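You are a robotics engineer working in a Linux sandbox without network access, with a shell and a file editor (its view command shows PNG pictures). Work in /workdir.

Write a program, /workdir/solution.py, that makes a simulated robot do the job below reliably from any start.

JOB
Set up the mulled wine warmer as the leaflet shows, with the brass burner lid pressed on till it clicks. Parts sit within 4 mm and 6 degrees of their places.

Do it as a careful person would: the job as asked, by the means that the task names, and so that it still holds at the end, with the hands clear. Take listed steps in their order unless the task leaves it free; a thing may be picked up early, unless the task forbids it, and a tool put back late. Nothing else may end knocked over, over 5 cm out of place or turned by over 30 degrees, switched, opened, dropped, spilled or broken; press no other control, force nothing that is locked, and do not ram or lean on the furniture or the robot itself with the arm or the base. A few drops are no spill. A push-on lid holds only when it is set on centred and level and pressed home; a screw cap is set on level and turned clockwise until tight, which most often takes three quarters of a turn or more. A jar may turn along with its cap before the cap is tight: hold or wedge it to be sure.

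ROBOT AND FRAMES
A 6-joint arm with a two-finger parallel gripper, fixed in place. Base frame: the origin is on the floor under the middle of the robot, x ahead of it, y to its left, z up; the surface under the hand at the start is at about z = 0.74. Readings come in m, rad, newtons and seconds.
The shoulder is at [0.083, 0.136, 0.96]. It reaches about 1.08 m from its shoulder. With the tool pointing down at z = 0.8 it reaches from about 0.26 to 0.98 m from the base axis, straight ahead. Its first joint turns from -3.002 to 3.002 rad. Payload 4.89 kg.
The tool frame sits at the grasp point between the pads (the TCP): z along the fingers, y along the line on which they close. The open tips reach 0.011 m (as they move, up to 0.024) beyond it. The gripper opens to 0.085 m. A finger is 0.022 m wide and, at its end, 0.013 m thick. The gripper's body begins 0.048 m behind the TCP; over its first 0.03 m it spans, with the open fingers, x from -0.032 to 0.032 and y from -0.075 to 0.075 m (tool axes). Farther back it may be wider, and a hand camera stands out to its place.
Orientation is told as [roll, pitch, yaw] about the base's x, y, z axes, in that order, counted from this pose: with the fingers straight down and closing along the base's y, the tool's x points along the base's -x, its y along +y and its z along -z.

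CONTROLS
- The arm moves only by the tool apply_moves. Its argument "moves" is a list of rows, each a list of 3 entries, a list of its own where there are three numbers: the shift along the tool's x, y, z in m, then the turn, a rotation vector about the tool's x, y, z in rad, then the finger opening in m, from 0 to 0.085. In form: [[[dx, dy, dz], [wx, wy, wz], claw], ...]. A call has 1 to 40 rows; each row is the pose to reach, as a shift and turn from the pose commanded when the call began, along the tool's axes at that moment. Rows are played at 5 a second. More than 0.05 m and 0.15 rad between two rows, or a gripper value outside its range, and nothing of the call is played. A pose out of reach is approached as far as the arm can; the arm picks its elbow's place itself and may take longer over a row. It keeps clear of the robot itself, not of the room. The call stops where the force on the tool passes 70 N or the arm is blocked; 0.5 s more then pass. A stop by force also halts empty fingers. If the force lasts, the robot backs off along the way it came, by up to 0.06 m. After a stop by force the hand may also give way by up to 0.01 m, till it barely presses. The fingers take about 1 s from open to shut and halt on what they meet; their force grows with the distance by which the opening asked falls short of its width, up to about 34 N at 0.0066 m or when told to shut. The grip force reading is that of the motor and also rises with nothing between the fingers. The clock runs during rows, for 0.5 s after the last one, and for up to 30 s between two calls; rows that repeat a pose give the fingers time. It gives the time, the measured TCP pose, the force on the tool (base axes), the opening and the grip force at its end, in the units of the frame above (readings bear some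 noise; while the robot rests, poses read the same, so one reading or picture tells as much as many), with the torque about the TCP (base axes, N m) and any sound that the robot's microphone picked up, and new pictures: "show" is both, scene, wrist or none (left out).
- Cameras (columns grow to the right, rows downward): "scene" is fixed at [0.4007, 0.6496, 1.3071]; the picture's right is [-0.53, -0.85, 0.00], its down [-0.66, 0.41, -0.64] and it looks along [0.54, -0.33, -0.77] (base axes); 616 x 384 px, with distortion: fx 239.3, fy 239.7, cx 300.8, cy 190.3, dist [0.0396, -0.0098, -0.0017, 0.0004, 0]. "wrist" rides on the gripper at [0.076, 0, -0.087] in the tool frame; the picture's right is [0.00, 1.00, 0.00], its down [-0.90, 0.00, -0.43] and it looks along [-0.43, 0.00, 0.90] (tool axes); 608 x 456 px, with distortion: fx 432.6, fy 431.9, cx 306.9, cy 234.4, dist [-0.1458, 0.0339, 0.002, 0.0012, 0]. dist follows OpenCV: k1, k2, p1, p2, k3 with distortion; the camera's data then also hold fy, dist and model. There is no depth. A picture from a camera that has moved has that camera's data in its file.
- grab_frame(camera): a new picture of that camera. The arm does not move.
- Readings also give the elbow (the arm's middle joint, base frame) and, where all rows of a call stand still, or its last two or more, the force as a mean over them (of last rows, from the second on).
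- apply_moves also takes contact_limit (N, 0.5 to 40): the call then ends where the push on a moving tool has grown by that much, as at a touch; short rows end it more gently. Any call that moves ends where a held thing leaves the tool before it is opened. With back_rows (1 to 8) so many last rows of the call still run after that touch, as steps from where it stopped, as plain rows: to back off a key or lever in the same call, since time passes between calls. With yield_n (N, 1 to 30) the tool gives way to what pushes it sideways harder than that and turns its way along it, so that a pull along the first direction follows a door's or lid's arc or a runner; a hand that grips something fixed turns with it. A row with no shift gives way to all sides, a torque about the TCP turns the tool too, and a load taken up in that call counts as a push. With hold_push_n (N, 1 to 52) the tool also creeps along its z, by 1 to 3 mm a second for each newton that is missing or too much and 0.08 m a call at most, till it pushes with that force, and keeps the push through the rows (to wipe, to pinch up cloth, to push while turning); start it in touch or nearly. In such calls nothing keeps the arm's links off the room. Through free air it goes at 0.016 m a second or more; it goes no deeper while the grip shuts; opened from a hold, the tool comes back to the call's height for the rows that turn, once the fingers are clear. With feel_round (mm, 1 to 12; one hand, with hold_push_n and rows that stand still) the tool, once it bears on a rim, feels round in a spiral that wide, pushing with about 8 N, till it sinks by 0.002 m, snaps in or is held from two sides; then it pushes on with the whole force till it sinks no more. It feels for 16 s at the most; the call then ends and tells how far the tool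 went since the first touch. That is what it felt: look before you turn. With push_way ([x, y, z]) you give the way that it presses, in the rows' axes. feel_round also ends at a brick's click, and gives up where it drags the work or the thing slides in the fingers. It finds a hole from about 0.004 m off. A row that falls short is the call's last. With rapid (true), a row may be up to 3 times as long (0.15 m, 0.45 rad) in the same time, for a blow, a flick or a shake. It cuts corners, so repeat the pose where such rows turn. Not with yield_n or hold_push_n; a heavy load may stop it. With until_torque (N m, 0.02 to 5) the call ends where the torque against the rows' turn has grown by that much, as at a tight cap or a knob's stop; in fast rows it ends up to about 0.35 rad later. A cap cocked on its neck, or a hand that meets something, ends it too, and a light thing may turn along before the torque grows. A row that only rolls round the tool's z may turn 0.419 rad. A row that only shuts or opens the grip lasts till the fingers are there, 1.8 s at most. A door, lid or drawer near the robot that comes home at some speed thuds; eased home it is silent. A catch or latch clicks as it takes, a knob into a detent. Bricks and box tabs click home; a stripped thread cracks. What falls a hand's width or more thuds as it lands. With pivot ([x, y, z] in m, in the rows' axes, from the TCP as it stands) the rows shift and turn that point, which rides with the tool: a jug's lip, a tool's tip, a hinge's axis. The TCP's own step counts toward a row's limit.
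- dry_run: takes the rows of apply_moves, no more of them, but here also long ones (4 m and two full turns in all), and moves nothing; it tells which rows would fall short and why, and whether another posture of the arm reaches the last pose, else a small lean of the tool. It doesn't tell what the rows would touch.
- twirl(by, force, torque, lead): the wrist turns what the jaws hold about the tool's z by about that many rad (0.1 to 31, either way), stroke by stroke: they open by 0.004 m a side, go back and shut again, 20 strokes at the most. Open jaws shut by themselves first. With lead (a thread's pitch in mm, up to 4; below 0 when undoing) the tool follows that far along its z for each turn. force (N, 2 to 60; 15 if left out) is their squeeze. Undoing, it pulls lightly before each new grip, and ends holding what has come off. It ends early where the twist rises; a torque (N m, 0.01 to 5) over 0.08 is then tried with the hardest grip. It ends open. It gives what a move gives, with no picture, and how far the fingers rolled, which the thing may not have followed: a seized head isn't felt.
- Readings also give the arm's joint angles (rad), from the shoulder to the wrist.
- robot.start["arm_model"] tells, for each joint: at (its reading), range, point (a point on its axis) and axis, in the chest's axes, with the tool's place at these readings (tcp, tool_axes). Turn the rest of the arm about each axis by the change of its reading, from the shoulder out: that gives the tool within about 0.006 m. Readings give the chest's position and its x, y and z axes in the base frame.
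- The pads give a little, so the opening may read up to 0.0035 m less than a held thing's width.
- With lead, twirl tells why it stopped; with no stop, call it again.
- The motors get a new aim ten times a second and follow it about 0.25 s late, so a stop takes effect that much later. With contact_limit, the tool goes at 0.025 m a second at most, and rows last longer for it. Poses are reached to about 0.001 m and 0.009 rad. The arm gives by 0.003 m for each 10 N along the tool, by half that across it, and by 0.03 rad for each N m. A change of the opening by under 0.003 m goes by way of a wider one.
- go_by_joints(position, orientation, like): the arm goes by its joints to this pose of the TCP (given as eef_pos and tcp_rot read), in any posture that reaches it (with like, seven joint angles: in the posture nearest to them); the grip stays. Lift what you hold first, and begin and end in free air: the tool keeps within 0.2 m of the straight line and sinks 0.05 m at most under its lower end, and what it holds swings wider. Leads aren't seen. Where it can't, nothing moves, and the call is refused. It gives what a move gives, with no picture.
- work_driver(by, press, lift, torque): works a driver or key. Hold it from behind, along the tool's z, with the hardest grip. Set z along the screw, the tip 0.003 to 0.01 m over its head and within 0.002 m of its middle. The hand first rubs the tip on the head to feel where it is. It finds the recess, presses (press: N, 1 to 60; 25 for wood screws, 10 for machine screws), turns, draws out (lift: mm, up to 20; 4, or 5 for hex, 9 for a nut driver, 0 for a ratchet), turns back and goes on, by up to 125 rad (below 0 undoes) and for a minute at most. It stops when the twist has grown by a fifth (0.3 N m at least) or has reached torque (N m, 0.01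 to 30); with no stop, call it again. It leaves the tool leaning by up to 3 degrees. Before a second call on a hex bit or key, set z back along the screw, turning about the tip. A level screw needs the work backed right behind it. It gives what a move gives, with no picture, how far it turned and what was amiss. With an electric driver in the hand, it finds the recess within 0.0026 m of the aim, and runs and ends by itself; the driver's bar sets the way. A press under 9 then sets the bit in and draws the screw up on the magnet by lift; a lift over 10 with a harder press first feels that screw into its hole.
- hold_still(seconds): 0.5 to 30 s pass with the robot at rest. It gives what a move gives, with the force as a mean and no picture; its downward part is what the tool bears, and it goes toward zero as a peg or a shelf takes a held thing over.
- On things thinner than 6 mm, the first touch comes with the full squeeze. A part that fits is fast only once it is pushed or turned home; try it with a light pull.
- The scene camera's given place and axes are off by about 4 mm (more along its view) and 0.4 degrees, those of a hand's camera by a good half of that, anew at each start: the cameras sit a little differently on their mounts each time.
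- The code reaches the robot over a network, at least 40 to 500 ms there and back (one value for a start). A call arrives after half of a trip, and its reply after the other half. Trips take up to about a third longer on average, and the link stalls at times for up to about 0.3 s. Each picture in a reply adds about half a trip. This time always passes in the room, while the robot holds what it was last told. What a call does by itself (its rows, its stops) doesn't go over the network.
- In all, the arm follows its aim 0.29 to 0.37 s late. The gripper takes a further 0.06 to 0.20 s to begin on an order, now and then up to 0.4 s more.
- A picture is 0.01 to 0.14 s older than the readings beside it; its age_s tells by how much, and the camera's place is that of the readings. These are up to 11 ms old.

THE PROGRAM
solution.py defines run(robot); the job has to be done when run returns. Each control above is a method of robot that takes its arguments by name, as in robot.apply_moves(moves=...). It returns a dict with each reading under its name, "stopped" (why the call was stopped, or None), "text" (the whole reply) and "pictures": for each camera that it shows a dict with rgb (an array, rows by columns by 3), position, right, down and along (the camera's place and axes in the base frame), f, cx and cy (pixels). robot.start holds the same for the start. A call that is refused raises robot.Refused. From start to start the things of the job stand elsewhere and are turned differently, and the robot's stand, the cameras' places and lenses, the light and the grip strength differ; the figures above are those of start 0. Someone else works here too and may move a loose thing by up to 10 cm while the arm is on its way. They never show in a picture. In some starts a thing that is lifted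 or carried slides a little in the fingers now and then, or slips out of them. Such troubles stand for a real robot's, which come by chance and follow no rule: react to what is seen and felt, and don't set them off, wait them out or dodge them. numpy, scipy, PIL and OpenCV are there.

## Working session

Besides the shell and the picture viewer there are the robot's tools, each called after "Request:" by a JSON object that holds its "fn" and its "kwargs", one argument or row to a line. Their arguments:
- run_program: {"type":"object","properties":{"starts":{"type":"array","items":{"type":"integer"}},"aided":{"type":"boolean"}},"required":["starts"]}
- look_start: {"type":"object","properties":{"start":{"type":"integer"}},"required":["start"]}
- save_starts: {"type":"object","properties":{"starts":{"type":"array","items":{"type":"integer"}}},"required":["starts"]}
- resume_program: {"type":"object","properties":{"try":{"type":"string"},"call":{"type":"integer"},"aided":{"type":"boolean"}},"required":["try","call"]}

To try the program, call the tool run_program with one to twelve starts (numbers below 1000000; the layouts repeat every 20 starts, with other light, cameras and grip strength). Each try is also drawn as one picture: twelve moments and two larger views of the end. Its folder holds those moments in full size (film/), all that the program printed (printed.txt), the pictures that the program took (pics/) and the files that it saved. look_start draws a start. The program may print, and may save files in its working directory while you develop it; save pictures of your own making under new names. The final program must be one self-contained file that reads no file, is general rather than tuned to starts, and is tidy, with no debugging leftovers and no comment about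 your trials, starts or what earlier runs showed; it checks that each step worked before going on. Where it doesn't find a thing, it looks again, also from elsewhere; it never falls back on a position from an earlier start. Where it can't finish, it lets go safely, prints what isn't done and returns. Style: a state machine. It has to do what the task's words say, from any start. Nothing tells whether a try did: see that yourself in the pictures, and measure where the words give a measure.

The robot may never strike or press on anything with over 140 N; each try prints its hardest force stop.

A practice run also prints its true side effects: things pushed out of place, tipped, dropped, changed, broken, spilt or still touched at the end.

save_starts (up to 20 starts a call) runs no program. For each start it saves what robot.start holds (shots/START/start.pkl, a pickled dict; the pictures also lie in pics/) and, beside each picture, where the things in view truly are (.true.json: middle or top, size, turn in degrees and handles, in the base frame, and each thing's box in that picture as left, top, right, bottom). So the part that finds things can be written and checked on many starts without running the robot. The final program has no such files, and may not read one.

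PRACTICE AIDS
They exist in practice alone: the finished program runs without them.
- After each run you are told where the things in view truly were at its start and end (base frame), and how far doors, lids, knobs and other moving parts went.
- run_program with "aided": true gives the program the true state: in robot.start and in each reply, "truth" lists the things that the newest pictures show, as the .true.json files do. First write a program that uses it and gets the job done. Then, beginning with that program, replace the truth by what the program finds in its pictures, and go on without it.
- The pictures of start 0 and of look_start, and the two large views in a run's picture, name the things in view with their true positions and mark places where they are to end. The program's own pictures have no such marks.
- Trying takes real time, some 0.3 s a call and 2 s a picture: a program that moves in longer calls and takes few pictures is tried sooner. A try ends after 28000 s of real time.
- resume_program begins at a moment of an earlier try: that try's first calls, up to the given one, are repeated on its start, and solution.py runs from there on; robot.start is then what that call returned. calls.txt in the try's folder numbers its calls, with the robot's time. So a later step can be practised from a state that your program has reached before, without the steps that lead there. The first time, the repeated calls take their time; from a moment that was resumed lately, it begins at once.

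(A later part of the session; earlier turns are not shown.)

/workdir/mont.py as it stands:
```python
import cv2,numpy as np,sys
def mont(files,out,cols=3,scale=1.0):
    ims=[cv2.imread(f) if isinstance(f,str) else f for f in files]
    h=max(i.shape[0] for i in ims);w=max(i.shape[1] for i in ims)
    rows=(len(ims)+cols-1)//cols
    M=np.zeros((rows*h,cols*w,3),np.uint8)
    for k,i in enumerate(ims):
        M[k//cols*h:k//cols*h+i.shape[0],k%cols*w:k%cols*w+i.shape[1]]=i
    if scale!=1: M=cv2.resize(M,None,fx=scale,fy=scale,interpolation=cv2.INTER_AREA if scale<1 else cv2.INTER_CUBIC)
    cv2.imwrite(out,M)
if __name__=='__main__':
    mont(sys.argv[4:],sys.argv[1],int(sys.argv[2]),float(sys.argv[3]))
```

```bash
cd /workdir && cat src/c_shapes.py src/d_vision.py
```

```text
# ---------------------------------------------------------------- shapes
# A shape's frame is at the middle of its underside, z up, x along its length.

def circle(radius, z, count=40):
    angles = np.arange(count) * 2 * np.pi / count
    return np.column_stack([radius * np.cos(angles), radius * np.sin(angles), np.full(count, z)])


def lathe(*profile):
    """A convex round body from (radius, z) pairs."""
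    return np.vstack([circle(radius, z, 48) for radius, z in profile])


def box(xs, ys, zs):
    return np.array([[x, y, z] for x in xs for y in ys for z in zs], float)


def both_ends(points):
    return [points, points * [-1, -1, 1]]


def rim(radius, z, count=240):
    """An edge is an array of points, each followed by its tangent and its contrast."""
    points = circle(radius, z, count)
    return np.column_stack([points, np.cross(UP, points) / radius, np.zeros(count)])


def ridge(start, end, contrast=0, count=24):
    start, end = np.array(start, float), np.array(end, float)
    points = start + np.outer((np.arange(count) + 0.5) / count, end - start)
    return np.hstack([points, np.tile([*(end - start) / np.linalg.norm(end - start), contrast], (count, 1))])


@dataclass(eq=False)
class Shape:
    pieces: list                                    # convex bodies, as their corners
    edges: list = field(default_factory=list)       # edges that show inside the outline
    paint: list = field(default_factory=list)       # (colour, points that have it)
    period: float = 0.0                             # turn after which it looks the same; 0: round
    core: "Shape" = None                            # what looks the same at any turn
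    core_offset: float = 0.006                      # how far the core may be found from the middle
    contrast: int = 0                               # -1: darker than what is around it

    @property
    def corners(self):
        return np.vstack(self.pieces)


def make_stand():
    plate = np.vstack([circle(radius, z, 24) + [x, y, 0] for radius, z in ((0.0198, 0), (0.0198, 0.009), (0.019, 0.01))
                       for x in (-0.08, 0.08) for y in (-0.04, 0.04)])
    pieces, thickness = [plate], (0.0793, 0.0847)
    for outline in ([(0.0258, 0.01), (0.0136, 0.0495)], [(0.0136, 0.0495), (0.0136, 0.1257)],
                    [(0.0136, 0.1257), (0.0207, 0.1423), (0.0207, 0.15)]):
        pieces += both_ends(np.vstack([box(thickness, (-y, y), [z]) for y, z in outline]))
    prong = [(0.0133, 0.15), (0.0207, 0.15), (0.0207, 0.17), (0.017, 0.17), (0.0133, 0.162)]
    for side in (-1, 1):
        pieces += both_ends(np.vstack([box(thickness, [side * y], [z]) for y, z in prong]))
    dark = ("dark", np.vstack([circle(0.05, 0.01, 12), circle(0.036, 0.01, 8)]))
    core = Shape([], paint=[dark, ("light", circle(0.125, 0.0, 16))])
    return Shape(pieces, paint=[dark], period=np.pi, core=core, core_offset=0.04, contrast=-1)


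def make_kettle():
    body = lathe((0.055, 0.0), (0.059, 0.004), (0.06, 0.08))
    arm = box((0.059, 0.088), (-0.012, 0.012), (0.077, 0.08))
    block = np.vstack([box((0.0874, 0.1197), (-0.0114, 0.0114), (0.074, 0.0868)),
                       box((0.0897, 0.1174), (-0.0136, 0.0136), (0.074, 0.0868)),
                       box((0.0897, 0.1174), (-0.0114, 0.0114), (0.0717, 0.089))])
    lip = rim(0.058, 0.08, 600)
    wall = circle(0.059, 0.08, 24)
    handles = both_ends(np.vstack([box((0.066, 0.074), (-0.005, 0.005), [0.08]),
                                   box((0.097, 0.11), (-0.005, 0.005), [0.089])]))
    return Shape([body, *both_ends(arm), *both_ends(block)], [lip], [("warm", np.vstack([wall, *handles]))],
                 np.pi, Shape([body], [lip], [("copper", wall)]), 0.009)


def make_cradle():
    ring = lathe((0.0269, 0.0), (0.0276, 0.0173))
    strip = box((-0.0853, 0.0853), (-0.0117, 0.0117), (0.0, 0.0033))
    rims = [rim(0.0275, 0.017), rim(0.0238, 0.016)]
    steel = ("plain", circle(0.014, 0.003, 8))
    slots = [ridge((x + side * 0.0014, -0.013, 0.0037), (x + side * 0.0014, 0.013, 0.0037), side)
             for x in (-0.012, 0.0, 0.012) for side in (-1, 1)]
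    return Shape([ring, strip], rims + slots, [steel], np.pi, Shape([ring], rims, [steel]))


def on_leaflet(points):
    """Points given across and up the leaflet's face, which leans back."""
    across, up = np.array(points, float).T
    return np.column_stack([across - 0.134, up * 0.5, up * 0.866])


def make_leaflet():
    """Its frame is on its lower edge, under the dark picture "from above"."""
    board = on_leaflet([(x, y) for x in (-0.21, 0.21) for y in (0.0, 0.305)])
    foot = box((-0.344, 0.076), (0.0, 0.193), [0.0])
    frame = [ridge(*on_leaflet(ends)) for ends in (
        [(0.09, 0.02), (0.178, 0.02)], [(0.09, 0.079), (0.178, 0.079)],
        [(0.084, 0.024), (0.084, 0.04)], [(0.184, 0.024), (0.184, 0.04)])]
    ink = on_leaflet([(x, y) for x in (0.092, 0.176) for y in (0.028, 0.036, 0.064, 0.072)]
                     + [(-0.016, 0.028), (0.016, 0.025), (-0.154, 0.209), (-0.122, 0.2)])
    paper = on_leaflet([(x, y) for x in (-0.18, -0.09, -0.05, 0.05) for y in (0.025, 0.05, 0.07)])
    pot = on_leaflet([(-0.006, 0.047), (0.006, 0.047), (-0.137, 0.137)])
    core = Shape([], paint=[("dark", circle(0.042, 0.043, 16)), ("light", circle(0.075, 0.043, 12))])
    return Shape([np.vstack([board, foot])], frame, [("dark", ink), ("light", paper), ("copper", pot)],
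                 2 * np.pi, core, 0.04)


SHAPES = {
    "stand": make_stand(),
    "leaflet": make_leaflet(),
    "kettle": make_kettle(),
    "cup": Shape([lathe((0.0225, 0.0), (0.0242, 0.0015), (0.0242, 0.0344))],
                 [rim(0.024, 0.0344), rim(0.0208, 0.0344)], [("blue", circle(0.012, 0.032, 8))]),
    "lid": Shape([lathe((0.0274, 0.0), (0.0274, 0.0104)), lathe((0.016, 0.01), (0.016, 0.022))],
                 [rim(0.0107, 0.0224)], [("brass", circle(0.022, 0.01, 12))]),
    "basket": Shape([lathe((0.0186, 0.0), (0.0194, 0.005), (0.0194, 0.05)), lathe((0.02, 0.05), (0.02, 0.0583))],
                    [rim(0.0168, 0.0583)],
                    [("copper", circle(0.011, 0.055, 10)), ("plain", circle(0.0205, 0.058, 12))]),
    "cradle": make_cradle(),
    "loaf": Shape([lathe((0.021, 0.0), (0.0228, 0.002), (0.0202, 0.05), (0.013, 0.092), (0.0046, 0.102))],
                  paint=[("smooth", np.outer((0.01, 0.03, 0.05, 0.07, 0.085), UP))]),
}


def finger_pieces(opening):
    """The two fingers with their links, in the tool's frame."""
    half = opening / 2
    tip = 0.024 - 0.013 * (opening / OPEN) ** 2.3
    pad = box((-0.0115, 0.0115), (half, half + 0.014), (tip - 0.04, tip))
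    link = box((-0.02, 0.02), (half, half + 0.036), (tip - 0.06, tip - 0.036))
    return both_ends(pad) + both_ends(link)


# ---------------------------------------------------------------- pictures

def ramp(value, low, high):
    return np.clip((value - low) / (high - low), 0, 1).astype(np.float32)


def nudge(six):
    return rigid(six[:3], turn(six[3:6]))


class View:
    """A picture with its camera. mount is how far the camera sits from its stated place."""

    DIRECTIONS = 12

    def __init__(self, picture, mount=None, hand=None, opening=OPEN):
        axes = np.column_stack([picture["right"], picture["down"], picture["along"]])
        self.stated = rigid(picture["position"], Rotation.from_matrix(axes).as_matrix())
        self.mount = np.zeros(6) if mount is None else mount
        self.hand = hand
        self.focal = np.array([picture["f"], picture.get("fy", picture["f"])])
        self.centre = np.array([picture["cx"], picture["cy"]])
        self.dist = np.array(picture.get("dist", np.zeros(5)), float)
        self.rgb = np.asarray(picture["rgb"])[:, :, :3]
        self.size = np.array(self.rgb.shape[1::-1])
        self.blocked = np.zeros(self.rgb.shape[:2], np.uint8)
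        if hand is not None:
            self.block([apply(hand, piece) for piece in finger_pieces(opening)])
        smooth = cv2.GaussianBlur(self.rgb.astype(np.float32), (0, 0), 0.8)
        self.slope = np.stack([cv2.Sobel(smooth, cv2.CV_32F, 1 - k, k, ksize=3) / 8 for k in (0, 1)], -1)
        steepness = np.sqrt((self.slope ** 2).sum((2, 3)))
        self.noise = max(0.5, np.median(steepness[(self.blocked == 0) & (self.rgb.min(2) < 250)]))
        self.maps = {}

    @property
    def pose(self):
        return self.stated @ nudge(self.mount)

    def flat(self, points, pose=None):
        """Undistorted picture coordinates of points, and their depth."""
        local = apply(inverse(self.pose if pose is None else pose), points)
        return local[..., :2] / np.maximum(local[..., 2:], 0.005), local[..., 2]

    def project(self, points, pose=None):
        flat, _ = self.flat(points, pose)
        x, y = flat[..., 0], flat[..., 1]
        k1, k2, p1, p2, k3 = self.dist
        r = np.minimum(x * x + y * y, 3.0)
        gain = 1 + r * (k1 + r * (k2 + r * k3))
        return self.centre + self.focal * np.stack([x * gain + 2 * p1 * x * y + p2 * (r + 2 * x * x),
                                                    y * gain + 2 * p2 * x * y + p1 * (r + 2 * y * y)], -1)

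    def on_plane(self, pixels, z):
        """Where the pixels' rays meet a level plane; far off where they don't."""
        matrix = np.array([[self.focal[0], 0, self.centre[0]], [0, self.focal[1], self.centre[1]], [0, 0, 1]])
        flat = cv2.undistortPoints(pixels.reshape(-1, 1, 2).astype(float), matrix, self.dist)[:, 0]
        rays = np.column_stack([flat, np.ones(len(flat))]) @ self.pose[:3, :3].T
        return place(self.pose) + rays * (z - self.pose[2, 3]) / np.minimum(rays[:, 2:], -0.01)

    def mask(self, pieces):
        mask = np.zeros_like(self.blocked)
        for piece in pieces:
            if self.flat(piece)[1].max() > 0.02:
                pixels = np.clip(self.project(piece), -3000, 3000).round().astype(np.int32)
                cv2.fillConvexPoly(mask, cv2.convexHull(pixels), 1)
        return mask

    def block(self, pieces):
        """Marks what these bodies hide."""
        self.blocked |= cv2.dilate(self.mask(pieces), np.ones((7, 7), np.uint8))

    def index(self, pixels):
        """Rows and columns of pixels, and which of them can be seen."""
        whole = np.clip(pixels, 0, self.size - 1).round().astype(int)
        inside = ((pixels > 2) & (pixels < self.size - 3)).all(-1)
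        return whole[..., 1], whole[..., 0], inside & (self.blocked[whole[..., 1], whole[..., 0]] == 0)

    def colour(self, name):
        """For each pixel, from 0 to 1, how much it has this colour."""
        if name not in self.maps:
            rgb = cv2.GaussianBlur(self.rgb.astype(np.float32), (0, 0), 0.7)
            grey = rgb.mean(2)
            white = np.median(rgb[grey >= np.percentile(grey, 55)], axis=0)
            hue, saturation, value = cv2.split(cv2.cvtColor(rgb / white, cv2.COLOR_RGB2HSV))
            tinted = ramp(saturation, 0.22, 0.4) * ramp(value, 0.08, 0.16)
            light = ramp(value, 0.42, 0.58)
            edges = cv2.GaussianBlur(np.sqrt((self.slope ** 2).sum((2, 3))), (0, 0), 1.5)
            self.maps.update(
                dark=(1 - light) * (1 - tinted * ramp(saturation, 0.4, 0.6)),
                light=light * (1 - tinted),
                plain=1 - ramp(saturation, 0.35, 0.55),
                smooth=ramp(value, 0.5, 0.7) * (1 - tinted) * (1 - ramp(edges - self.noise, 6, 14)),
                blue=ramp(saturation, 0.1, 0.25) * ramp(abs(hue - 205), 35, 20) * ramp(value, 0.2, 0.35),
                warm=ramp(saturation, 0.15, 0.35) * ramp(abs(hue - 33), 35, 27),
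                brass=tinted * ramp(abs(hue - 46), 16, 10),
                copper=tinted * ramp(abs(wrap(hue - 20, 360)), 22, 15))
        return self.maps[name]

    def edge_maps(self, slack):
        """For each direction and pixel, from 0 to 1: is an edge that faces this way near?"""
        if slack not in self.maps:
            gx, gy = self.slope[..., 0], self.slope[..., 1]
            xx, yy, xy = (gx * gx).sum(2), (gy * gy).sum(2), (gx * gy).sum(2)
            steep, facing = np.sqrt(xx + yy), 0.5 * np.arctan2(2 * xy, xx - yy)
            steep = np.maximum(steep - 0.7 * cv2.GaussianBlur(steep, (0, 0), 3) - self.noise, 0)
            strength = steep / (steep + 1.5 * self.noise + 0.5)
            disc = cv2.getStructuringElement(cv2.MORPH_ELLIPSE, (2 * slack + 1,) * 2)
            maps = np.stack([
                cv2.dilate(strength * np.maximum(np.cos(2 * (facing - k * np.pi / self.DIRECTIONS)), 0) ** 2, disc)
                for k in range(self.DIRECTIONS)])
            self.maps[slack] = maps - 0.5 * np.roll(maps, self.DIRECTIONS // 2, axis=0)
        return self.maps[slack]

    def nearest_edges(self, pixels, normals, reach, contrast):
        """How far along each normal the likeliest edge lies, and whether there is one."""
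        steps = np.arange(-reach - 0.5, reach + 0.75, 0.5)
        along = (pixels[:, None] + normals[:, None] * steps[:, None]).astype(np.float32)
        slope = np.stack([cv2.remap(np.ascontiguousarray(self.slope[..., k]), along[..., 0], along[..., 1],
                                    cv2.INTER_CUBIC, borderMode=cv2.BORDER_REPLICATE) for k in (0, 1)], -1)
        across = np.einsum("nsck,nk->nsc", slope, normals)
        steep = np.linalg.norm(across, axis=2)
        askew = np.linalg.norm(np.einsum("nsck,nk->nsc", slope, normals[:, ::-1] * [1, -1]), axis=2)
        middle = steep[:, 1:-1]
        peak = (middle >= steep[:, 2:]) & (middle > steep[:, :-2]) & (middle > 2.2 * self.noise)
        peak &= (askew[:, 1:-1] < 0.6 * middle) & (contrast[:, None] * across.sum(2)[:, 1:-1] <= 0)
        merit = peak * np.sqrt(middle) * np.exp(-0.5 * (steps[1:-1] / (0.6 * reach)) ** 2)
        best, each = merit.argmax(1) + 1, np.arange(len(pixels))
        before, at, after = (steep[each, best + k] for k in (-1, 0, 1))
        offset = steps[best] + 0.25 * (before - after) / np.minimum(before - 2 * at + after, -1e-6)
        return offset, merit.max(1) > 0


def trace(view, shape, pose, spacing=4.0):
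    """The shape's outline and inner edges as this view has them.

    Gives points in the shape's frame, their pixels, their normals in the picture
    (outward on the outline) and the contrast to be expected at each.
    """
    hulls = []
    for piece in shape.pieces:
        flat = view.flat(apply(pose, piece))[0] * view.focal
        order = cv2.convexHull(flat.astype(np.float32), returnPoints=False)[:, 0]
        if len(order) > 2:
            hulls.append((piece[order], flat[order]))
    runs = []
    for corners, flat in hulls:
        sides = np.roll(corners, -1, 0) - corners
        lengths = np.linalg.norm(np.roll(flat, -1, 0) - flat, axis=1)
        ends = np.cumsum(lengths)
        marks = np.arange(spacing / 2, ends[-1], max(spacing, ends[-1] / 400))
        side = np.searchsorted(ends, marks)
        points = corners[side] + sides[side] * (1 - (ends[side] - marks) / lengths[side])[:, None]
        seen = view.flat(apply(pose, points))[0] * view.focal
        free = np.ones(len(points), bool)
        for _, other in hulls:
            if other is not flat:
                way = np.roll(other, -1, 0) - other
                way /= np.linalg.norm(way, axis=1, keepdims=True) + 1e-9
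                to = seen[:, None] - other
                free &= (way[:, 0] * to[..., 1] - way[:, 1] * to[..., 0]).min(1) < -0.7
        tangents = sides[side] / np.linalg.norm(sides[side], axis=1, keepdims=True)
        runs.append(np.column_stack([points, tangents, np.full(len(points), shape.contrast)])[free])
    for edge in shape.edges:
        pitch = np.linalg.norm(np.diff(view.flat(apply(pose, edge[:, :3]))[0] * view.focal, axis=0), axis=1).mean()
        runs.append(edge[::max(1, round(spacing / max(pitch, 0.01)))])
    runs = np.vstack(runs + [np.zeros((0, 7))])
    pixels = view.project(apply(pose, runs[:, :3]))
    way = view.project(apply(pose, runs[:, :3] + 1e-4 * runs[:, 3:6])) - pixels
    normals = way[:, ::-1] * [1, -1] / (np.linalg.norm(way, axis=1, keepdims=True) + 1e-12)
    return runs[:, :3], pixels, normals, runs[:, 6]


def seen_mean(values, seen):
    """Mean over the last axis of what can be seen; less where under 70 % can."""
    return (values * seen).sum(-1) / np.maximum(seen.sum(-1), 0.7 * seen.shape[-1])


def paint_scores(view, shape, pose, shifts):
    scores = []
    for name, points in shape.paint:
        rows, columns, seen = view.index(view.project(apply(pose, points) + shifts[:, None]))
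        scores.append(seen_mean(view.colour(name)[rows, columns], seen))
    return np.prod(np.maximum(scores, 0.02), axis=0) ** (1 / len(scores))


def scan(view, shape, pose, shifts, slack, most=70):
    """How well edges and colours agree with the shape at each shift from a pose."""
    paint = paint_scores(view, shape, pose, shifts)
    points, _, normals, _ = trace(view, shape, pose)
    if not len(points):
        return paint
    keep = np.linspace(0, len(points) - 1, min(most, len(points))).astype(int)
    facing = np.round(np.arctan2(normals[keep, 1], normals[keep, 0]) / np.pi * View.DIRECTIONS).astype(int)
    likely = paint > 0.25
    rows, columns, seen = view.index(view.project(apply(pose, points[keep]) + shifts[likely, None]))
    scores = np.zeros(len(shifts))
    scores[likely] = seen_mean(view.edge_maps(slack)[facing % View.DIRECTIONS, rows, columns], seen)
    return scores * (0.3 + 0.7 * paint)


def grid(reach, step):
    ticks = np.arange(-round(reach / step), round(reach / step) + 1) * step
    return box(ticks, ticks, [0.0])


def pixel_size(view, point):
    return np.linalg.norm(point - place(view.pose)) / view.focal[0]


def search_near(view, shape, pose, reach, swing=np.pi):
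    """The best pose within a reach and a turn about the vertical from a given one."""
    pixel = pixel_size(view, place(pose))
    step = max(2.5 * pixel, reach / 9)
    slack = int(np.clip(round(0.6 * step / pixel), 1, 6))
    shifts, yaws = grid(reach, step), [0.0]
    if shape.period:
        swing = min(swing, shape.period / 2)
        yaw_step = np.clip(1.6 * step / np.abs(shape.corners[:, 0]).max(), 0.03, 0.15)
        yaws = np.arange(-swing, swing + 1e-6, yaw_step)
    best = (-1.0, pose)
    for yaw in yaws:
        turned = rigid(place(pose), turn(yaw * UP) @ pose[:3, :3])
        scores = scan(view, shape, turned, shifts, slack)
        if scores.max() > best[0]:
            best = (scores.max(), shifted(turned, shifts[scores.argmax()]))
    return best[1]


def candidates(view, shape, z, allowed, count):
    """The likeliest places in the whole picture for a shape that stands at height z."""
    core, stride, tile = shape.core or shape, 3, 24
    columns, rows = np.meshgrid(*[np.arange(0, size, stride) for size in view.size])
    places = view.on_plane(np.stack([columns, rows], -1), z).reshape(*rows.shape, 3)
    usable = allowed(places) & (np.linalg.norm(places - place(view.pose), axis=2) < 1.6)
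    scores = np.zeros(rows.shape)
    for top in range(0, rows.shape[0], tile):
        for left in range(0, rows.shape[1], tile):
            part = np.s_[top:top + tile, left:left + tile]
            spots = places[part][usable[part]]
            if len(spots):
                middle = spots.mean(0)
                scores[part][usable[part]] = scan(view, core, level(middle), spots - middle, 2, 50)
    found = []
    peaks = (scores == maximum_filter(scores, 5)) & (scores > 0.1)
    for score, spot in sorted(zip(scores[peaks], places[peaks]), key=lambda peak: -peak[0]):
        if all(apart(spot, other) > max(0.02, shape.core_offset) for _, other in found):
            found.append((score, spot))
            if len(found) == count:
                break
    return found


ON_TABLE = (0.02, 0.02, 1e-5, 1e-5, 1e-5, 0.3)
MOUNT_SPREAD = np.array([0.002, 0.002, 0.004, 0.005, 0.005, 0.005])


def fit(items, spread=ON_TABLE, reaches=(5, 3, 2, 2), mount=None):
    """Refines the poses of (shape, pose, views) items on the edges in their views.

    spread is how far each pose may be off (shift, turn). With mount, the place of
    the camera that took the views is refined too.
    """
    spreads = np.concatenate([spread] * len(items) + [MOUNT_SPREAD] * (mount is not None))
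    values = np.zeros(len(spreads))
    if mount is not None:
        values[-6:] = mount

    def misses(values, matches):
        result = []
        for number, view, points, targets, normals in matches:
            camera = view.pose if mount is None else view.stated @ nudge(values[-6:])
            pose = moved(items[number][1], values[6 * number:])
            result.append(((view.project(apply(pose, points), camera) - targets) * normals).sum(1))
        return np.concatenate(result)

    for reach in reaches:
        matches = []
        for number, (shape, pose, views) in enumerate(items):
            for view in views:
                points, pixels, normals, contrast = trace(view, shape, moved(pose, values[6 * number:]))
                seen = np.flatnonzero(view.index(pixels)[2])
                if len(seen):
                    offset, found = view.nearest_edges(pixels[seen], normals[seen], reach, contrast[seen])
                    seen, offset = seen[found], offset[found, None]
                    matches.append((number, view, points[seen], pixels[seen] + offset * normals[seen], normals[seen]))
        if not matches:
            break
        miss = misses(values, matches)
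        slopes = np.column_stack([(misses(values + 1e-5 * unit, matches) - miss) / 1e-5 * size
                                  for unit, size in zip(np.eye(len(values)), spreads)])
        change = np.zeros(len(values))
        for width in reach * np.array([1.0, 0.5, 0.3, 0.25, 0.25]):
            weights = 0.5 / (1 + ((miss + slopes @ change) / width) ** 2)
            change = -np.linalg.solve(slopes.T @ (slopes * weights[:, None]) + np.eye(len(values)),
                                      slopes.T @ (weights * miss) + values / spreads)
        values += change * spreads
        if mount is not None:
            mount[:] = values[-6:]
    return [moved(pose, values[6 * number:]) for number, (_, pose, _) in enumerate(items)]


def agreement(view, shape, pose):
    """The share of the shape's edges that the view bears out, less for wrong colours,
    and the share of them that is in sight."""
    _, pixels, normals, contrast = trace(view, shape, pose)
    seen = view.index(pixels)[2]
    if seen.sum() < 12:
        return 0.0, 0.0
    offset, found = view.nearest_edges(pixels[seen], normals[seen], 2, contrast[seen])
    edges = (found * ramp(abs(offset), 1.6, 0.7)).mean()
    for name, points in shape.paint:
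        rows, columns, shown = view.index(view.project(apply(pose, points)))
        edges *= ramp(view.colour(name)[rows, columns][shown].mean(), 0.0, 0.6) if shown.any() else 0.8
    return edges, seen.mean()
```

```bash
cd /workdir && cat src/e_finder.py src/f_plan.py
```

```text
# ---------------------------------------------------------------- finding things

@dataclass
class Sighting:
    pose: np.ndarray
    score: float = 0.0


def settle(shape, pose, views, spread=ON_TABLE, reaches=(5, 3, 2, 2)):
    """Fits a shape from a guess and scores it on the two views that show it best."""
    pose, = fit([(shape, pose, views)], spread, reaches)
    rated = [agreement(view, shape, pose) for view in views]
    scores = sorted((score * ramp(share, 0.05, 0.3) for score, share in rated if share > 0.05), reverse=True)
    return Sighting(pose, float(np.mean(scores[:2])) if scores else 0.0)


def travelled(name, before, after):
    """How far a thing has gone between two poses, at its middle or at its ends."""
    period = SHAPES[name].period
    spin = abs(wrap(yaw_of(after) - yaw_of(before), period)) if period else 0.0
    return max(apart(place(before), place(after)), 0.1 * spin)


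def best_of(sightings, enough):
    """The first sighting that is good enough, else the best one."""
    best = None
    for sighting in sightings:
        if best is None or sighting.score > best.score:
            best = sighting
        if best.score >= enough:
            break
    return best


def sightings_in(views, shape, allowed, facing=None, count=4):
    """Fits a shape at the likely places on the table in these views, the likeliest first."""
    lists = [candidates(view, shape, TABLE, allowed, count) for view in views]
    spots = sorted(((rank, -score, number, tuple(spot)) for number, found in enumerate(lists)
                    for rank, (score, spot) in enumerate(found)))
    for _, _, number, spot in spots:
        view = views[number]
        if facing is None:
            pose = search_near(view, shape, level(spot), shape.core_offset)
        else:
            pose = search_near(view, shape, level(spot, bearing(spot - facing) - np.pi / 2), shape.core_offset, 1.4)
        first = settle(shape, pose, [view])
        if first.score > 0.3 and allowed(place(first.pose)):
            yield settle(shape, first.pose, views, reaches=(4, 2, 2))


def sightings_near(view, shape, pose):
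    """Fits a shape where it was last, then in wider and wider circles round that place."""
    yield settle(shape, pose, [view])
    yield settle(shape, search_near(view, shape, pose, 0.02, 0.3), [view])
    yield from sightings_in([view], shape, lambda spots: apart(spots, place(pose)) < 0.16)


# ---------------------------------------------------------------- room to move

WAYS = np.vstack([circle(np.cos(up), np.sin(up), 120) for up in np.radians([-60, -30, 0, 30, 60])] + [UP, -UP])
HOUSING = lathe((0.035, -0.055), (0.06, -0.03), (0.06, 0.03), (0.035, 0.055))[::4]
HAND = [box((-0.013, 0.013), (-0.076, 0.076), (-0.1, -0.024)),
        lathe((0.039, -0.048), (0.039, -0.2))[::3],
        box((0.03, 0.097), (-0.016, 0.016), (-0.12, -0.077)),
        box((-0.061, -0.03), (-0.025, 0.025), (-0.12, -0.074))]


def bodies(name, pose):
    return [apply(pose, piece) for piece in SHAPES[name].pieces]


def hand_bodies(pose, opening):
    """The hand and the wrist; with no opening given, without the fingers."""
    fingers = [] if opening is None else finger_pieces(opening)
    return [apply(pose, piece) for piece in fingers + HAND] + [HOUSING + joint for joint in wrist_joints(pose)]


class Room:
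    """Things that stand about, each convex piece as how far it reaches in many directions."""

    def __init__(self, poses):
        self.extents = np.array([(body @ WAYS.T).max(0) for name, pose in poses.items()
                                 for body in bodies(name, pose)]).reshape(-1, len(WAYS))

    def gap(self, pose, opening, load=()):
        """The least distance from these things to the hand and the pieces that it holds."""
        moving = hand_bodies(pose, opening) + [apply(pose, piece) for piece in load]
        lows = np.array([(body @ WAYS.T).min(0) for body in moving])
        return (lows[:, None] - self.extents).max(2).min(initial=1.0)

    def route(self, start, goal, opening, load, lowest):
        """The lowest way up, across and down that keeps clear, and its least gap."""
        wanted = min(0.03, *(self.gap(pose, opening, load) - 0.002 for pose in (start, goal)))
        best = (-1.0, None)
        for height in max(start[2, 3], goal[2, 3], lowest) + np.arange(7) * 0.04:
            poses = [start]
            for corner in [shifted(pose, (height - pose[2, 3]) * UP) for pose in (start, goal)] + [goal]:
                if np.abs(corner - poses[-1]).max() > 1e-4:
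                    poses += path(poses[-1], corner)
            poses = [within_reach(pose) for pose in poses[1:]] or [goal]
            gap = min(self.gap(pose, opening, load) for pose in poses)
            if gap > best[0]:
                best = (gap, poses)
            if gap >= wanted:
                break
        return best


def backed(pose, by):
    """The hand drawn back along its fingers."""
    return pose @ rigid([0, 0, -by])


def awkwardness(pose, gap):
    """What speaks against a pose of the hand: little room, a far roll, a stretched arm."""
    return (40 * max(0.0, 0.025 - gap) + 100 * max(0.0, 0.008 - gap) + 0.06 * wrist_roll(pose) ** 2
            + 10 * max(0.0, stretch(pose) - 0.95))


@dataclass
class Step:
    """One step of the leaflet."""
    part: str
    task: str
    base: str           # what the part rests on
    rise: float         # its underside over that of its base
    entry: float        # how far over its seat it still touches nothing
    height: float       # the grasp over its underside
    width: float        # the opening with the part held
    touch: float = 3.5  # the push that tells of the seat, in newtons

    @property
    def wide(self):
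        return self.width + 0.024

    @property
    def loose(self):
        return self.width + 0.014

    @property
    def turns(self):
        """The turns about the vertical at which the part may be set down."""
        return np.arange(0, 2 * np.pi - 0.01, SHAPES[self.part].period or np.pi / 24)

    @property
    def level(self):
        """The height of its underside over the table, once in its place."""
        return self.rise + sum(step.level for step in STEPS if step.part == self.base)

    def grasps(self, pose):
        """Poses of the hand that would grasp the part, each with what speaks against it."""
        yaws = np.radians(np.arange(0, 360, 15))
        for lean in (0.0, 0.15, -0.15, 0.3, -0.3, 0.45, -0.45, 0.6, -0.6):
            point = (self.height + 0.011 * abs(lean)) * UP
            for yaw in yaws:
                askew = abs(wrap(yaw, np.pi)) if SHAPES[self.part].period else 0.0
                if askew > (0.8 if self.part == "kettle" else 0.55):
                    continue
                for side in (-0.059, 0.059) if self.part == "kettle" else (0.0,):
                    hand = hand_at(point + side * heading(yaw + np.pi / 2), yaw, lean)
                    yield pose @ hand, 2 * abs(lean) + 0.6 * askew


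STEPS = [
    Step("cup", "the fuel cup in the stand's ring", "stand", 0.010, 0.012, 0.035, 0.0475),
    Step("lid", "the burner lid pressed onto the cup", "cup", 0.028, 0.011, 0.036, 0.031),
    Step("kettle", "the kettle in the forks", "stand", 0.073, 0.031, 0.073, 0.0048, 6.0),
    Step("basket", "the spice basket in the kettle's ring", "kettle", 0.004, 0.014, 0.064, 0.040),
    Step("cradle", "the sugar cradle across the kettle", "kettle", 0.080, 0.022, 0.025, 0.0547),
    Step("loaf", "the sugar loaf in the cradle", "cradle", 0.003, 0.020, 0.072, 0.039),
]
```

```bash
cd /workdir && cat src/g_job.py; cat dev/tail.py dev/ds.py
```

```text
# ---------------------------------------------------------------- the job

SURE = 0.7              # a score that tells a thing from others at a distance
SEEN = 0.55             # one that confirms it where it is expected
HIGH = 1.16             # from here the hand surveys the table
FAR, NEAR = 0.19, 0.065  # from this far back the hand looks at a part before it grasps it
IN_HAND = (0.003, 0.003, 0.003, 0.04, 0.04, 0.04)
ON_SEAT = (0.005, 0.005, 0.002, 0.02, 0.02, 0.05)


class Trouble(Exception):
    """A step went wrong; the machine goes on in the given state."""

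    def __init__(self, what, state):
        super().__init__(what)
        self.state = state


class Job:
    """The state machine. Each state is a method that returns the next state."""

    TROUBLES = 8        # for each step

    def __init__(self, robot):
        self.robot = robot
        self.arm = Arm(robot)
        self.mount = np.zeros(6)
        self.poses = {}         # where things were seen last
        self.built = []         # the parts that are in their places
        self.held = None        # the held part's pose in the tool's frame
        self.hand = None        # the pose that the hand is making for
        self.target = None      # and that for the held part
        self.area = None        # the outline of what is known to be table
        self.troubles = 0

    @property
    def step(self):
        return STEPS[len(self.built)]

    def run(self):
        state = self.survey
        while state:
            try:
                state = state()
            except Trouble as trouble:
                print(f"{trouble}.")
                self.troubles += 1
                state = trouble.state if self.troubles <= self.TROUBLES else self.give_up

    # ------------------------------------------------------------ seeing and moving

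    def look(self):
        picture = self.robot.grab_frame(camera="wrist")["pictures"]["wrist"]
        return View(picture, self.mount, self.arm.pose, self.arm.opening)

    def room(self, *left_out):
        return Room({name: pose for name, pose in self.poses.items() if name not in left_out})

    def load(self):
        return [] if self.held is None else bodies(self.step.part, self.held)

    def moved_freely(self, done):
        """Checks a move through free air."""
        if self.held is not None and self.arm.opening < self.step.width * 0.5:
            self.held = None
            raise Trouble(f"The {self.step.part} slipped out of the fingers", self.recover)
        if not done:
            raise Trouble(f"The arm was stopped on its way ({self.arm.reading['stopped']})", self.back_off)

    def travel(self, goal):
        room = self.room() if self.held is None else self.room(self.step.part)
        lowest = TABLE if "leaflet" in self.poses else 1.12
        gap, poses = room.route(self.arm.aim, within_reach(goal), max(self.arm.claw, self.arm.opening),
                                self.load(), lowest)
        self.moved_freely(self.arm.play(poses + poses[-1:]))

    def look_from(self, goal):
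        self.travel(goal)
        return self.look()

    def over_stand(self, z):
        """The hand over the stand, its camera clear of the forks."""
        middle = place(self.poses["stand"])
        yaw = arm_bearing(middle)
        return hand_at([*middle[:2], z], yaw + wrap(yaw_of(self.poses["stand"]) + np.pi / 2 - yaw, np.pi))

    @staticmethod
    def lookouts(middle, turns, lean=0.22):
        """Poses from which the camera looks all round a point."""
        point = middle * min(1.0, 0.6 / apart(middle, 0 * UP))
        return [hand_at([*point[:2], HIGH], bearing(point) + np.radians(by), lean) for by in turns]

    def free_for(self, name):
        """Tells of places on the table whether a thing could stand there."""
        def allowed(spots):
            free = apart(spots, ARM_AXIS) < 1.15
            if "stand" in self.poses:
                free &= apart(spots, place(self.poses["stand"])) < 0.75
            for other, pose in self.poses.items():
                x, y, _ = np.moveaxis(apply(inverse(pose), spots), -1, 0)
                if other == "leaflet":
                    free &= (other == name) | (y < 0) | (abs(x + 0.134) > 0.22)
                elif other != name and name != "stand":
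                    free &= np.hypot(x, y) > 0.035
            return free
        return allowed

    def find(self, name, views):
        facing = place(self.poses["stand"]) if name == "leaflet" else None
        return best_of(sightings_in(views, SHAPES[name], self.free_for(name), facing), SURE + 0.05)

    def seek(self, name, views, lookouts):
        """Finds a thing in the views, or else from one lookout after another."""
        lookouts, doubted = list(lookouts), []
        while True:
            found = self.find(name, views)
            if found and found.score >= SURE:
                self.poses[name] = found.pose
                return True
            if found and found.score > 0.4 and len(doubted) < 4 and "stand" in self.poses \
                    and all(apart(place(found.pose), spot) > 0.02 for spot in doubted):
                doubted.append(place(found.pose))
                views = [self.look_from(self.lookout_toward(doubted[-1]))]
            elif lookouts:
                views = [self.look_from(lookouts.pop(0))]
            else:
                return False

    def lookout_toward(self, spot):
        """A pose for a better look at a doubtful spot, which stays near the stand."""
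        middle = place(self.poses["stand"])
        way = bearing(spot - middle)
        point = middle + heading(way) * np.clip(apart(spot, middle) - 0.12, 0.0, 0.32)
        return hand_at([*point[:2], 1.08], way)

    # ------------------------------------------------------------ states

    def survey(self):
        """Finds the stand, gauges the hand's camera on it, and finds all the rest."""
        self.poses.clear()
        scene = View(self.robot.grab_frame(camera="scene")["pictures"]["scene"])
        if not self.seek("stand", [scene], self.lookouts(place(self.arm.pose), (0, 60, 120, -60, -120))):
            raise Trouble("The stand wasn't found", self.survey)
        middle = place(self.poses["stand"])
        views = [self.look_from(pose) for pose in self.lookouts(middle, (70, 20, -30, -80, -130))]
        found = best_of((found for view in views[1:] if (found := self.find("stand", [view]))), 0.85)
        if not found or found.score < SEEN:
            raise Trouble("The stand isn't where it seemed to be", self.survey)
        self.poses["stand"], = fit([(SHAPES["stand"], found.pose, views)], ON_TABLE, (9, 6, 4, 3, 2), self.mount)
        middle = place(self.poses["stand"])
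        more = self.lookouts(middle, (-100, -50, 0, 50, 100, 150), 0.4) + self.lookouts(middle, (150, 50, -50, -150), 0)
        for name in ("leaflet", "kettle", "cup", "lid", "basket", "loaf", "cradle"):
            self.seek(name, views, more)
        near = [self.look_from(hand_at([*middle[:2], 1.0], bearing(middle) + by)) for by in (-1.6, 1.4)]
        stand, = fit([(SHAPES["stand"], self.poses["stand"], views + near)], ON_TABLE, (5, 4, 3, 2, 2), self.mount)
        if min(agreement(view, SHAPES["stand"], stand)[0] for view in near) < SURE:
            raise Trouble("The stand has moved", self.survey)
        self.poses["stand"] = stand
        self.area = cv2.convexHull(np.float32([place(pose)[:2] for pose in self.poses.values()]))
        self.troubles = 0
        return self.approach

    def search(self):
        """Looks again for a part that isn't where it was."""
        name, middle = self.step.part, place(self.poses["stand"])
        last = self.poses.pop(name, None)
        lookouts = self.lookouts(middle, (20, -30, -80, -130, 70, 120)) + self.lookouts(middle, (150, 50, -50, -150), 0)
        if last is not None:
            lookouts.insert(0, hand_at([*place(last)[:2], 1.1], arm_bearing(place(last))))
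        self.arm.grip(OPEN)
        if not self.seek(name, [self.look_from(lookouts[0])], lookouts[1:]):
            raise Trouble(f"The {name} wasn't found", self.search)
        return self.approach

    def choose_grasp(self):
        step, room = self.step, self.room(self.step.part)
        best = (np.inf, None)
        for hand, cost in step.grasps(self.poses[step.part]):
            above = backed(hand, NEAR)
            if max(stretch(hand), stretch(above)) < 0.985 and cost + awkwardness(above, 1.0) < best[0]:
                load = bodies(step.part, inverse(hand) @ self.poses[step.part])
                coming = [backed(hand, by) for by in (0.0, 0.03, 0.11, 0.15, FAR)]
                leaving = [shifted(above, z * UP) for z in (0.0, 0.04, 0.08, 0.12)]
                gap = min([room.gap(within_reach(pose), step.wide) for pose in coming]
                          + [room.gap(within_reach(pose), step.wide, load) for pose in leaving])
                if gap > 0.002 and cost + awkwardness(above, gap) < best[0]:
                    best = (cost + awkwardness(above, gap), hand)
        if best[1] is None:
            raise Trouble(f"There is no room to grasp the {step.part}", self.search)
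        return best[1]

    def follow(self, view, earlier=()):
        """Finds the part afresh in a near view; tells whether it is still where it was."""
        name = self.step.part
        found = best_of(sightings_near(view, SHAPES[name], self.poses[name]), SURE)
        if found.score < SEEN:
            raise Trouble(f"The {name} isn't where it was", self.search)
        stayed = travelled(name, self.poses[name], found.pose) < (0.003 if earlier else 0.012)
        self.poses[name] = settle(SHAPES[name], found.pose, [view, *earlier]).pose if stayed else found.pose
        return stayed

    def approach(self):
        """Brings the open hand just over the part, checking twice where the part is."""
        step = self.step
        if step.part not in self.poses:
            return self.search
        self.arm.claw = OPEN
        self.hand = self.choose_grasp()
        grasp = inverse(self.poses[step.part]) @ self.hand
        view = self.look_from(backed(self.hand, FAR))
        if not self.follow(view):
            raise Trouble(f"The {step.part} has moved", self.approach)
        self.arm.claw = step.wide
        self.moved_freely(self.arm.move(backed(self.poses[step.part] @ grasp, NEAR)))
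        if not self.follow(self.look(), [view]):
            raise Trouble(f"The {step.part} has moved", self.approach)
        self.hand = self.poses[step.part] @ grasp
        return self.grasp

    def grasp(self):
        """Lowers the fingers round the part, shuts them and lifts it a little."""
        step, arm = self.step, self.arm
        if not arm.land(self.hand, step=0.005, contact_limit=6):
            raise Trouble(f"The fingers touched something on their way to the {step.part}", self.back_off)
        arm.grip(0.0)
        if abs(arm.opening - step.width) > 0.003:
            arm.grip(step.wide)
            raise Trouble(f"The fingers didn't shut on the {step.part} as they should", self.back_off)
        self.held = inverse(arm.pose) @ self.poses[step.part]
        pinch = apply(inverse(self.poses[step.part]), place(self.hand))
        self.held[1, 3] -= apply(self.held, pinch)[1]
        self.moved_freely(arm.move(backed(arm.aim, NEAR), 0.013))
        self.gauge_hold(self.look())
        return self.carry

    def gauge_hold(self, view):
        """Measures how the part sits in the fingers, where it may have slid or swung."""
        name = self.step.part
        guesses = [nudge([along, 0, down, 0, swing, 0]) @ self.held for swing in (0, 0.15, -0.15, 0.3, -0.3)
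                   for down in (0, 0.005, 0.01, 0.015) for along in (0, 0.004, -0.004)]
        found = best_of((settle(SHAPES[name], view.hand @ guess, [view], IN_HAND, (8, 5, 3, 2, 2))
                         for guess in guesses), SURE)
        if found.score > 0.4:
            self.held = inverse(view.hand) @ found.pose
        self.poses[name] = view.hand @ self.held
        view.block(bodies(name, self.poses[name]))

    def seat_pose(self):
        """Where the part belongs: on the middle of its base, turned like the stand."""
        stand = self.poses["stand"]
        x, y, _ = apply(inverse(stand), place(self.poses[self.step.base]))
        return stand @ rigid([x, 0.0 if self.step.part == "cradle" else y, self.step.level])

    def choose_turn(self):
        """The part on its seat, turned so as to leave the hand most room; None if there is too little."""
        step = self.step
        around, under = self.room(step.part, *self.built), self.room(step.part)
        best = (np.inf, None)
        for yaw in step.turns:
            target = self.seat_pose() @ level(0 * UP, yaw)
            hand = target @ inverse(self.held)
            gap = min(under.gap(hand, None), *(around.gap(shifted(hand, z * UP), step.loose) for z in (0, 0.04, 0.08)))
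            upright = step.part != "lid" or hand[2, 2] < -np.cos(0.1)
            if gap > 0.006 and upright and stretch(hand) < 0.98 and awkwardness(hand, gap) < best[0]:
                best = (awkwardness(hand, gap), target)
        return best[1]

    def choose_spot(self):
        """The part on a free spot of the table where it is easy to grasp anew."""
        step, room, middle = self.step, self.room(self.step.part), place(self.poses["stand"])
        best = (np.inf, None)
        for spot in middle + np.vstack([circle(radius, 0.0, 24) for radius in (0.17, 0.23, 0.29)]):
            if cv2.pointPolygonTest(self.area, tuple(spot[:2]), True) < 0:
                continue
            for yaw in np.arange(6) * np.pi / 3:
                target = level(spot, yaw)
                hand = target @ inverse(self.held)
                gap = room.gap(hand, step.wide, self.load()) - 0.02
                cost = awkwardness(hand, gap) + apart(spot, middle) + max(0.0, 10 * (stretch(hand) - 0.85))
                if cost < best[0]:
                    best = (cost, target)
        return best[1]

    def placing_hand(self, rise=0.0):
        return shifted(self.target @ inverse(self.held), rise * UP)

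    def stack_stayed(self, view):
        """Tells whether the stand, or the kettle that hides it, is where it was."""
        name = "kettle" if "kettle" in self.built else "stand"
        found = settle(SHAPES[name], self.poses[name], [view])
        return found.score >= SEEN and travelled(name, self.poses[name], found.pose) < 0.0025

    def carry(self):
        """Carries the part over its seat and checks both."""
        self.target = self.choose_turn()
        if self.target is None:
            return self.put_down
        view = self.look_from(self.placing_hand(max(0.09, 0.2 - self.step.level)))
        self.gauge_hold(view)
        if not self.stack_stayed(view):
            raise Trouble("The stand isn't where it was", self.refind_stand)
        return self.seat

    def put_down(self):
        """Sets the part on the table, to take a better hold of it or to let go."""
        self.target = self.choose_spot()
        self.gauge_hold(self.look_from(self.placing_hand(0.05)))
        if self.lower(0.012) > 0.004:
            self.arm.lift(0.03)
            raise Trouble(f"The {self.step.part} met something on the table", self.put_down)
        self.let_go()
        raise Trouble(f"The {self.step.part} needs a better hold", self.approach)

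    def lower(self, entry):
        """Lines the part up over its target and lowers it till it bears; gives how high it stayed."""
        self.moved_freely(self.arm.land(self.placing_hand(entry)))
        self.arm.lift(-entry - 0.006, 0.0025, contact_limit=self.step.touch)
        self.moved_freely(True)
        return self.arm.pose[2, 3] - self.placing_hand()[2, 3]

    def let_go(self):
        self.poses[self.step.part] = self.target
        self.held = None
        self.arm.grip(self.step.loose)
        self.moved_freely(self.arm.lift(0.07))

    def refind_stand(self):
        name = "kettle" if "kettle" in self.built else "stand"
        middle = place(self.poses["stand"])
        for lookout in self.lookouts(middle, (0, 60, -60), 0):
            view = self.look_from(lookout)
            if self.held is not None:
                view.block(bodies(self.step.part, view.hand @ self.held))
            found = best_of(sightings_near(view, SHAPES[name], self.poses[name]), 0.85)
            if found.score >= SURE:
                change = found.pose @ inverse(self.poses[name])
                for thing in ["stand", *self.built]:
                    self.poses[thing] = change @ self.poses[thing]
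                return self.approach if self.held is None else self.carry
        raise Trouble("The stand wasn't found", self.refind_stand)

    def seat(self):
        """Takes a last look at the part just over its seat and lowers it in."""
        step = self.step
        self.moved_freely(self.arm.move(self.placing_hand(step.entry + 0.006), 0.02))
        self.gauge_hold(self.look())
        short = self.lower(step.entry)
        if not -0.0045 < short < (0.0048 if step.part == "lid" else 0.0035):
            self.arm.lift(step.entry + 0.006 - short)
            raise Trouble(f"The {step.part} didn't go into its seat", self.carry)
        return self.press if step.part == "lid" else self.check

    def press(self):
        """Presses the lid home till it clicks."""
        arm = self.arm
        arm.heard = ""
        arm.play([arm.aim] * 15, hold_push_n=45)
        arm.aim = arm.pose
        if not arm.heard:
            arm.lift(0.02, 0.005)
            raise Trouble("The lid didn't click", self.carry)
        return self.check

    def check(self):
        """Lets go and looks whether the part sits where it belongs."""
        step, seat = self.step, self.target
        self.let_go()
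        self.arm.claw = OPEN
        view = self.look_from(self.over_stand(max(0.96, seat[2, 3] + step.height + 0.15)))
        found = settle(SHAPES[step.part], seat, [view], ON_SEAT, (8, 5, 3, 2, 2))
        if found.score < 0.4:
            raise Trouble(f"The {step.part} isn't seen in its place", self.search)
        off = inverse(seat) @ found.pose
        if np.linalg.norm(place(off)) > 0.004 or tilt_of(off) > 0.07:
            self.poses[step.part] = found.pose
            raise Trouble(f"The {step.part} sits askew", self.approach)
        self.poses[step.part] = settle(SHAPES[step.part], seat, [view]).pose
        self.built.append(step.part)
        self.troubles = 0
        return self.approach if len(self.built) < len(STEPS) else self.finish

    def back_off(self):
        self.arm.lift(0.06)
        return self.approach if self.held is None else self.carry

    def recover(self):
        return self.search

    def finish(self):
        self.arm.lift(0.02)
        print("The mulled wine warmer is set up.")

    def give_up(self):
        print("Not done: " + "; ".join(step.task for step in STEPS[len(self.built):]) + ".")


def run(robot):
    Job(robot).run()


# ======== development logging
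import pickle, time, traceback
_LOG = open('log.txt', 'w', buffering=1)
def log(*a): print(*a, file=_LOG)
class _Spy:
    def __init__(s, robot): s._r = robot; s.start = robot.start; s.Refused = robot.Refused; s.truth = {}; s.n = 0; s.calls = 0
    def __getattr__(s, k):
        f = getattr(s._r, k)
        def g(**kw):
            o = f(**kw); s.calls += 1
            if k == 'grab_frame':
                s.truth = {t['name'].split()[-1]: t for t in o.get('truth') or []}; s.last = o
            else:
                opts = {a: b for a, b in kw.items() if a != 'moves'}
                log(f"   #{s.calls} {k} n={len(kw.get('moves', []))} {opts or ''} t={o.get('time')} p={o.get('eef_pos')} r={o.get('tcp_rot')} F={o.get('mean force', o.get('ft_force'))} op={o.get('opening')}",
                    ('STOP ' + o['stopped'][:110]) if o.get('stopped') else '', ('HEARD ' + o['heard']) if o.get('heard') else '', 'SHORT ' + o['text'][-300:] if 'short' in o.get('text', '') else '')
            return o
        return g
def _fmt(p): return f"{(place(p) * 1e3).round(1)} yaw {np.degrees(yaw_of(p)):.1f} tilt {np.degrees(tilt_of(p)):.1f}"
class DevJob(Job):
    def look(s):
        v = super().look(); r = s.robot; pic = dict(r.last['pictures']['wrist']); pic['rgb'] = cv2.imencode('.png', pic['rgb'][:, :, ::-1])[1]
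        pickle.dump(dict(pic=pic, hand=v.hand, truth=r.last.get('truth'), opening=s.arm.opening, mount=s.mount.copy(), poses=dict(s.poses), held=s.held, built=list(s.built)), open(f'snap_{r.calls:03d}.pkl', 'wb'))
        log(f'   #{r.calls} look'); return v
    def tr(s, n):
        t = s.robot.truth.get(n)
        return f" TRUE {t['centre'][:2]} foot {t['foot_top_z'][0]} yaw {t['yaw']} tilt {t['tilt']}" if t else ''
    def gauge_hold(s, view):
        super().gauge_hold(view); n = s.step.part
        log('   HELD', n, (place(s.held) * 1e3).round(1), 'world', _fmt(s.poses[n]), s.tr(n))
    def follow(s, view, earlier=()):
        r = super().follow(view, earlier); n = s.step.part
        log('   FOLLOW', n, r, _fmt(s.poses[n]), s.tr(n)); return r
_best_of, _settle = best_of, settle
def settle(shape, pose, views, *a, **k):
    r = _settle(shape, pose, views, *a, **k)
    log('      settle', next(n for n, x in SHAPES.items() if x is shape), len(views), f'{r.score:.2f}', _fmt(r.pose)); return r
def _wrap(name):
    f = getattr(Job, name)
    def g(s, *a):
        log(f'== {name} {STEPS[min(len(s.built), 5)].part} call {s.robot.calls} cpu {time.process_time():.0f}')
        try: r = f(s, *a)
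        except Trouble as t: log('!! TROUBLE', t); raise
        if name == 'survey': log('   mount', (s.mount * 1e3).round(1), {n: _fmt(p) for n, p in s.poses.items()})
        if name == 'check': log('   CHECKED', s.built[-1], _fmt(s.poses[s.built[-1]]), s.tr(s.built[-1]))
        return r
    setattr(DevJob, name, g)
for _n in [n for n in list(vars(Job))[list(vars(Job)).index('survey'):] if n in 'survey search approach grasp carry refind_stand seat press release check back_off recover finish give_up stand_up unfold put_down right_up'.split()]: _wrap(_n)
def run(robot):
    try: DevJob(_Spy(robot)).run()
    except Exception: log(traceback.format_exc()); raise
import sys,pickle,glob,time; sys.path.insert(0,'/workdir')
from mont import mont
for f in ('a_base','b_arm','c_shapes','d_vision','e_finder','f_plan','g_job'): exec(compile(open(f'/workdir/src/{f}.py').read(),f,'exec'))
def snap(run,n,mount=None):
    d=pickle.load(open(f'{run}/snap_{n}.pkl','rb'));pic=d['pic']
    if pic['rgb'].ndim<3: pic['rgb']=cv2.imdecode(pic['rgb'],1)[:,:,::-1]
    hand=d['hand'] if 'hand' in d else rigid(d['p'],d['R'])
    v=View(pic,mount,hand,d['opening']) if pic['f']>400 else View(pic)
    v.truth={t['name'].split()[-1]:t for t in d['truth'] or []}
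    return v
def tpose(n,t):
    p=level(np.array([*t['centre'][:2],t['foot_top_z'][0]]),np.radians(t['yaw']))
    if n=='leaflet': p=p@rigid([.134,-.0965,0])
    return p
def truth(run):
    T={}
    for f in glob.glob(run+'/snap_*.pkl'):
        for t in pickle.load(open(f,'rb'))['truth']:
            if 'leaflet' in t['name'] and t['size'][0]!=.42: continue
            T[t['name'].split()[-1]]=t
    return {n:tpose(n,t) for n,t in T.items() if n in SHAPES}
def draw(v,items,S=2,crop=None):
    im=v.rgb[:,:,::-1].copy();e=cv2.morphologyEx(v.blocked,cv2.MORPH_GRADIENT,np.ones((2,2),np.uint8))>0;im[e]=(0,255,255)
    im=cv2.resize(im,None,fx=S,fy=S,interpolation=cv2.INTER_CUBIC);al=[]
    for sh,p in items:
        _,px,nm,c=trace(v,sh,p);s=v.index(px)[2]
        if not s.any(): continue
        px,nm,c=px[s],nm[s],c[s];o,f=v.nearest_edges(px,nm,2,c);al.append(px)
        for q,g in zip((px+.5)*S-.5,f&(abs(o)<1)): cv2.circle(im,(int(q[0]*16),int(q[1]*16)),int(9*S**.7),(0,200,0) if g else (255,0,255),-1,cv2.LINE_AA,4)
    if crop and al:
        u=np.vstack(al);lo=np.maximum((u.min(0)-crop)*S,0).astype(int);hi=((u.max(0)+crop)*S).astype(int);im=im[lo[1]:hi[1],lo[0]:hi[0]]
    return im
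RUNS=[r for r in sorted(glob.glob('/workdir/runs/00[89]_*')) if not r.endswith('25')]
```

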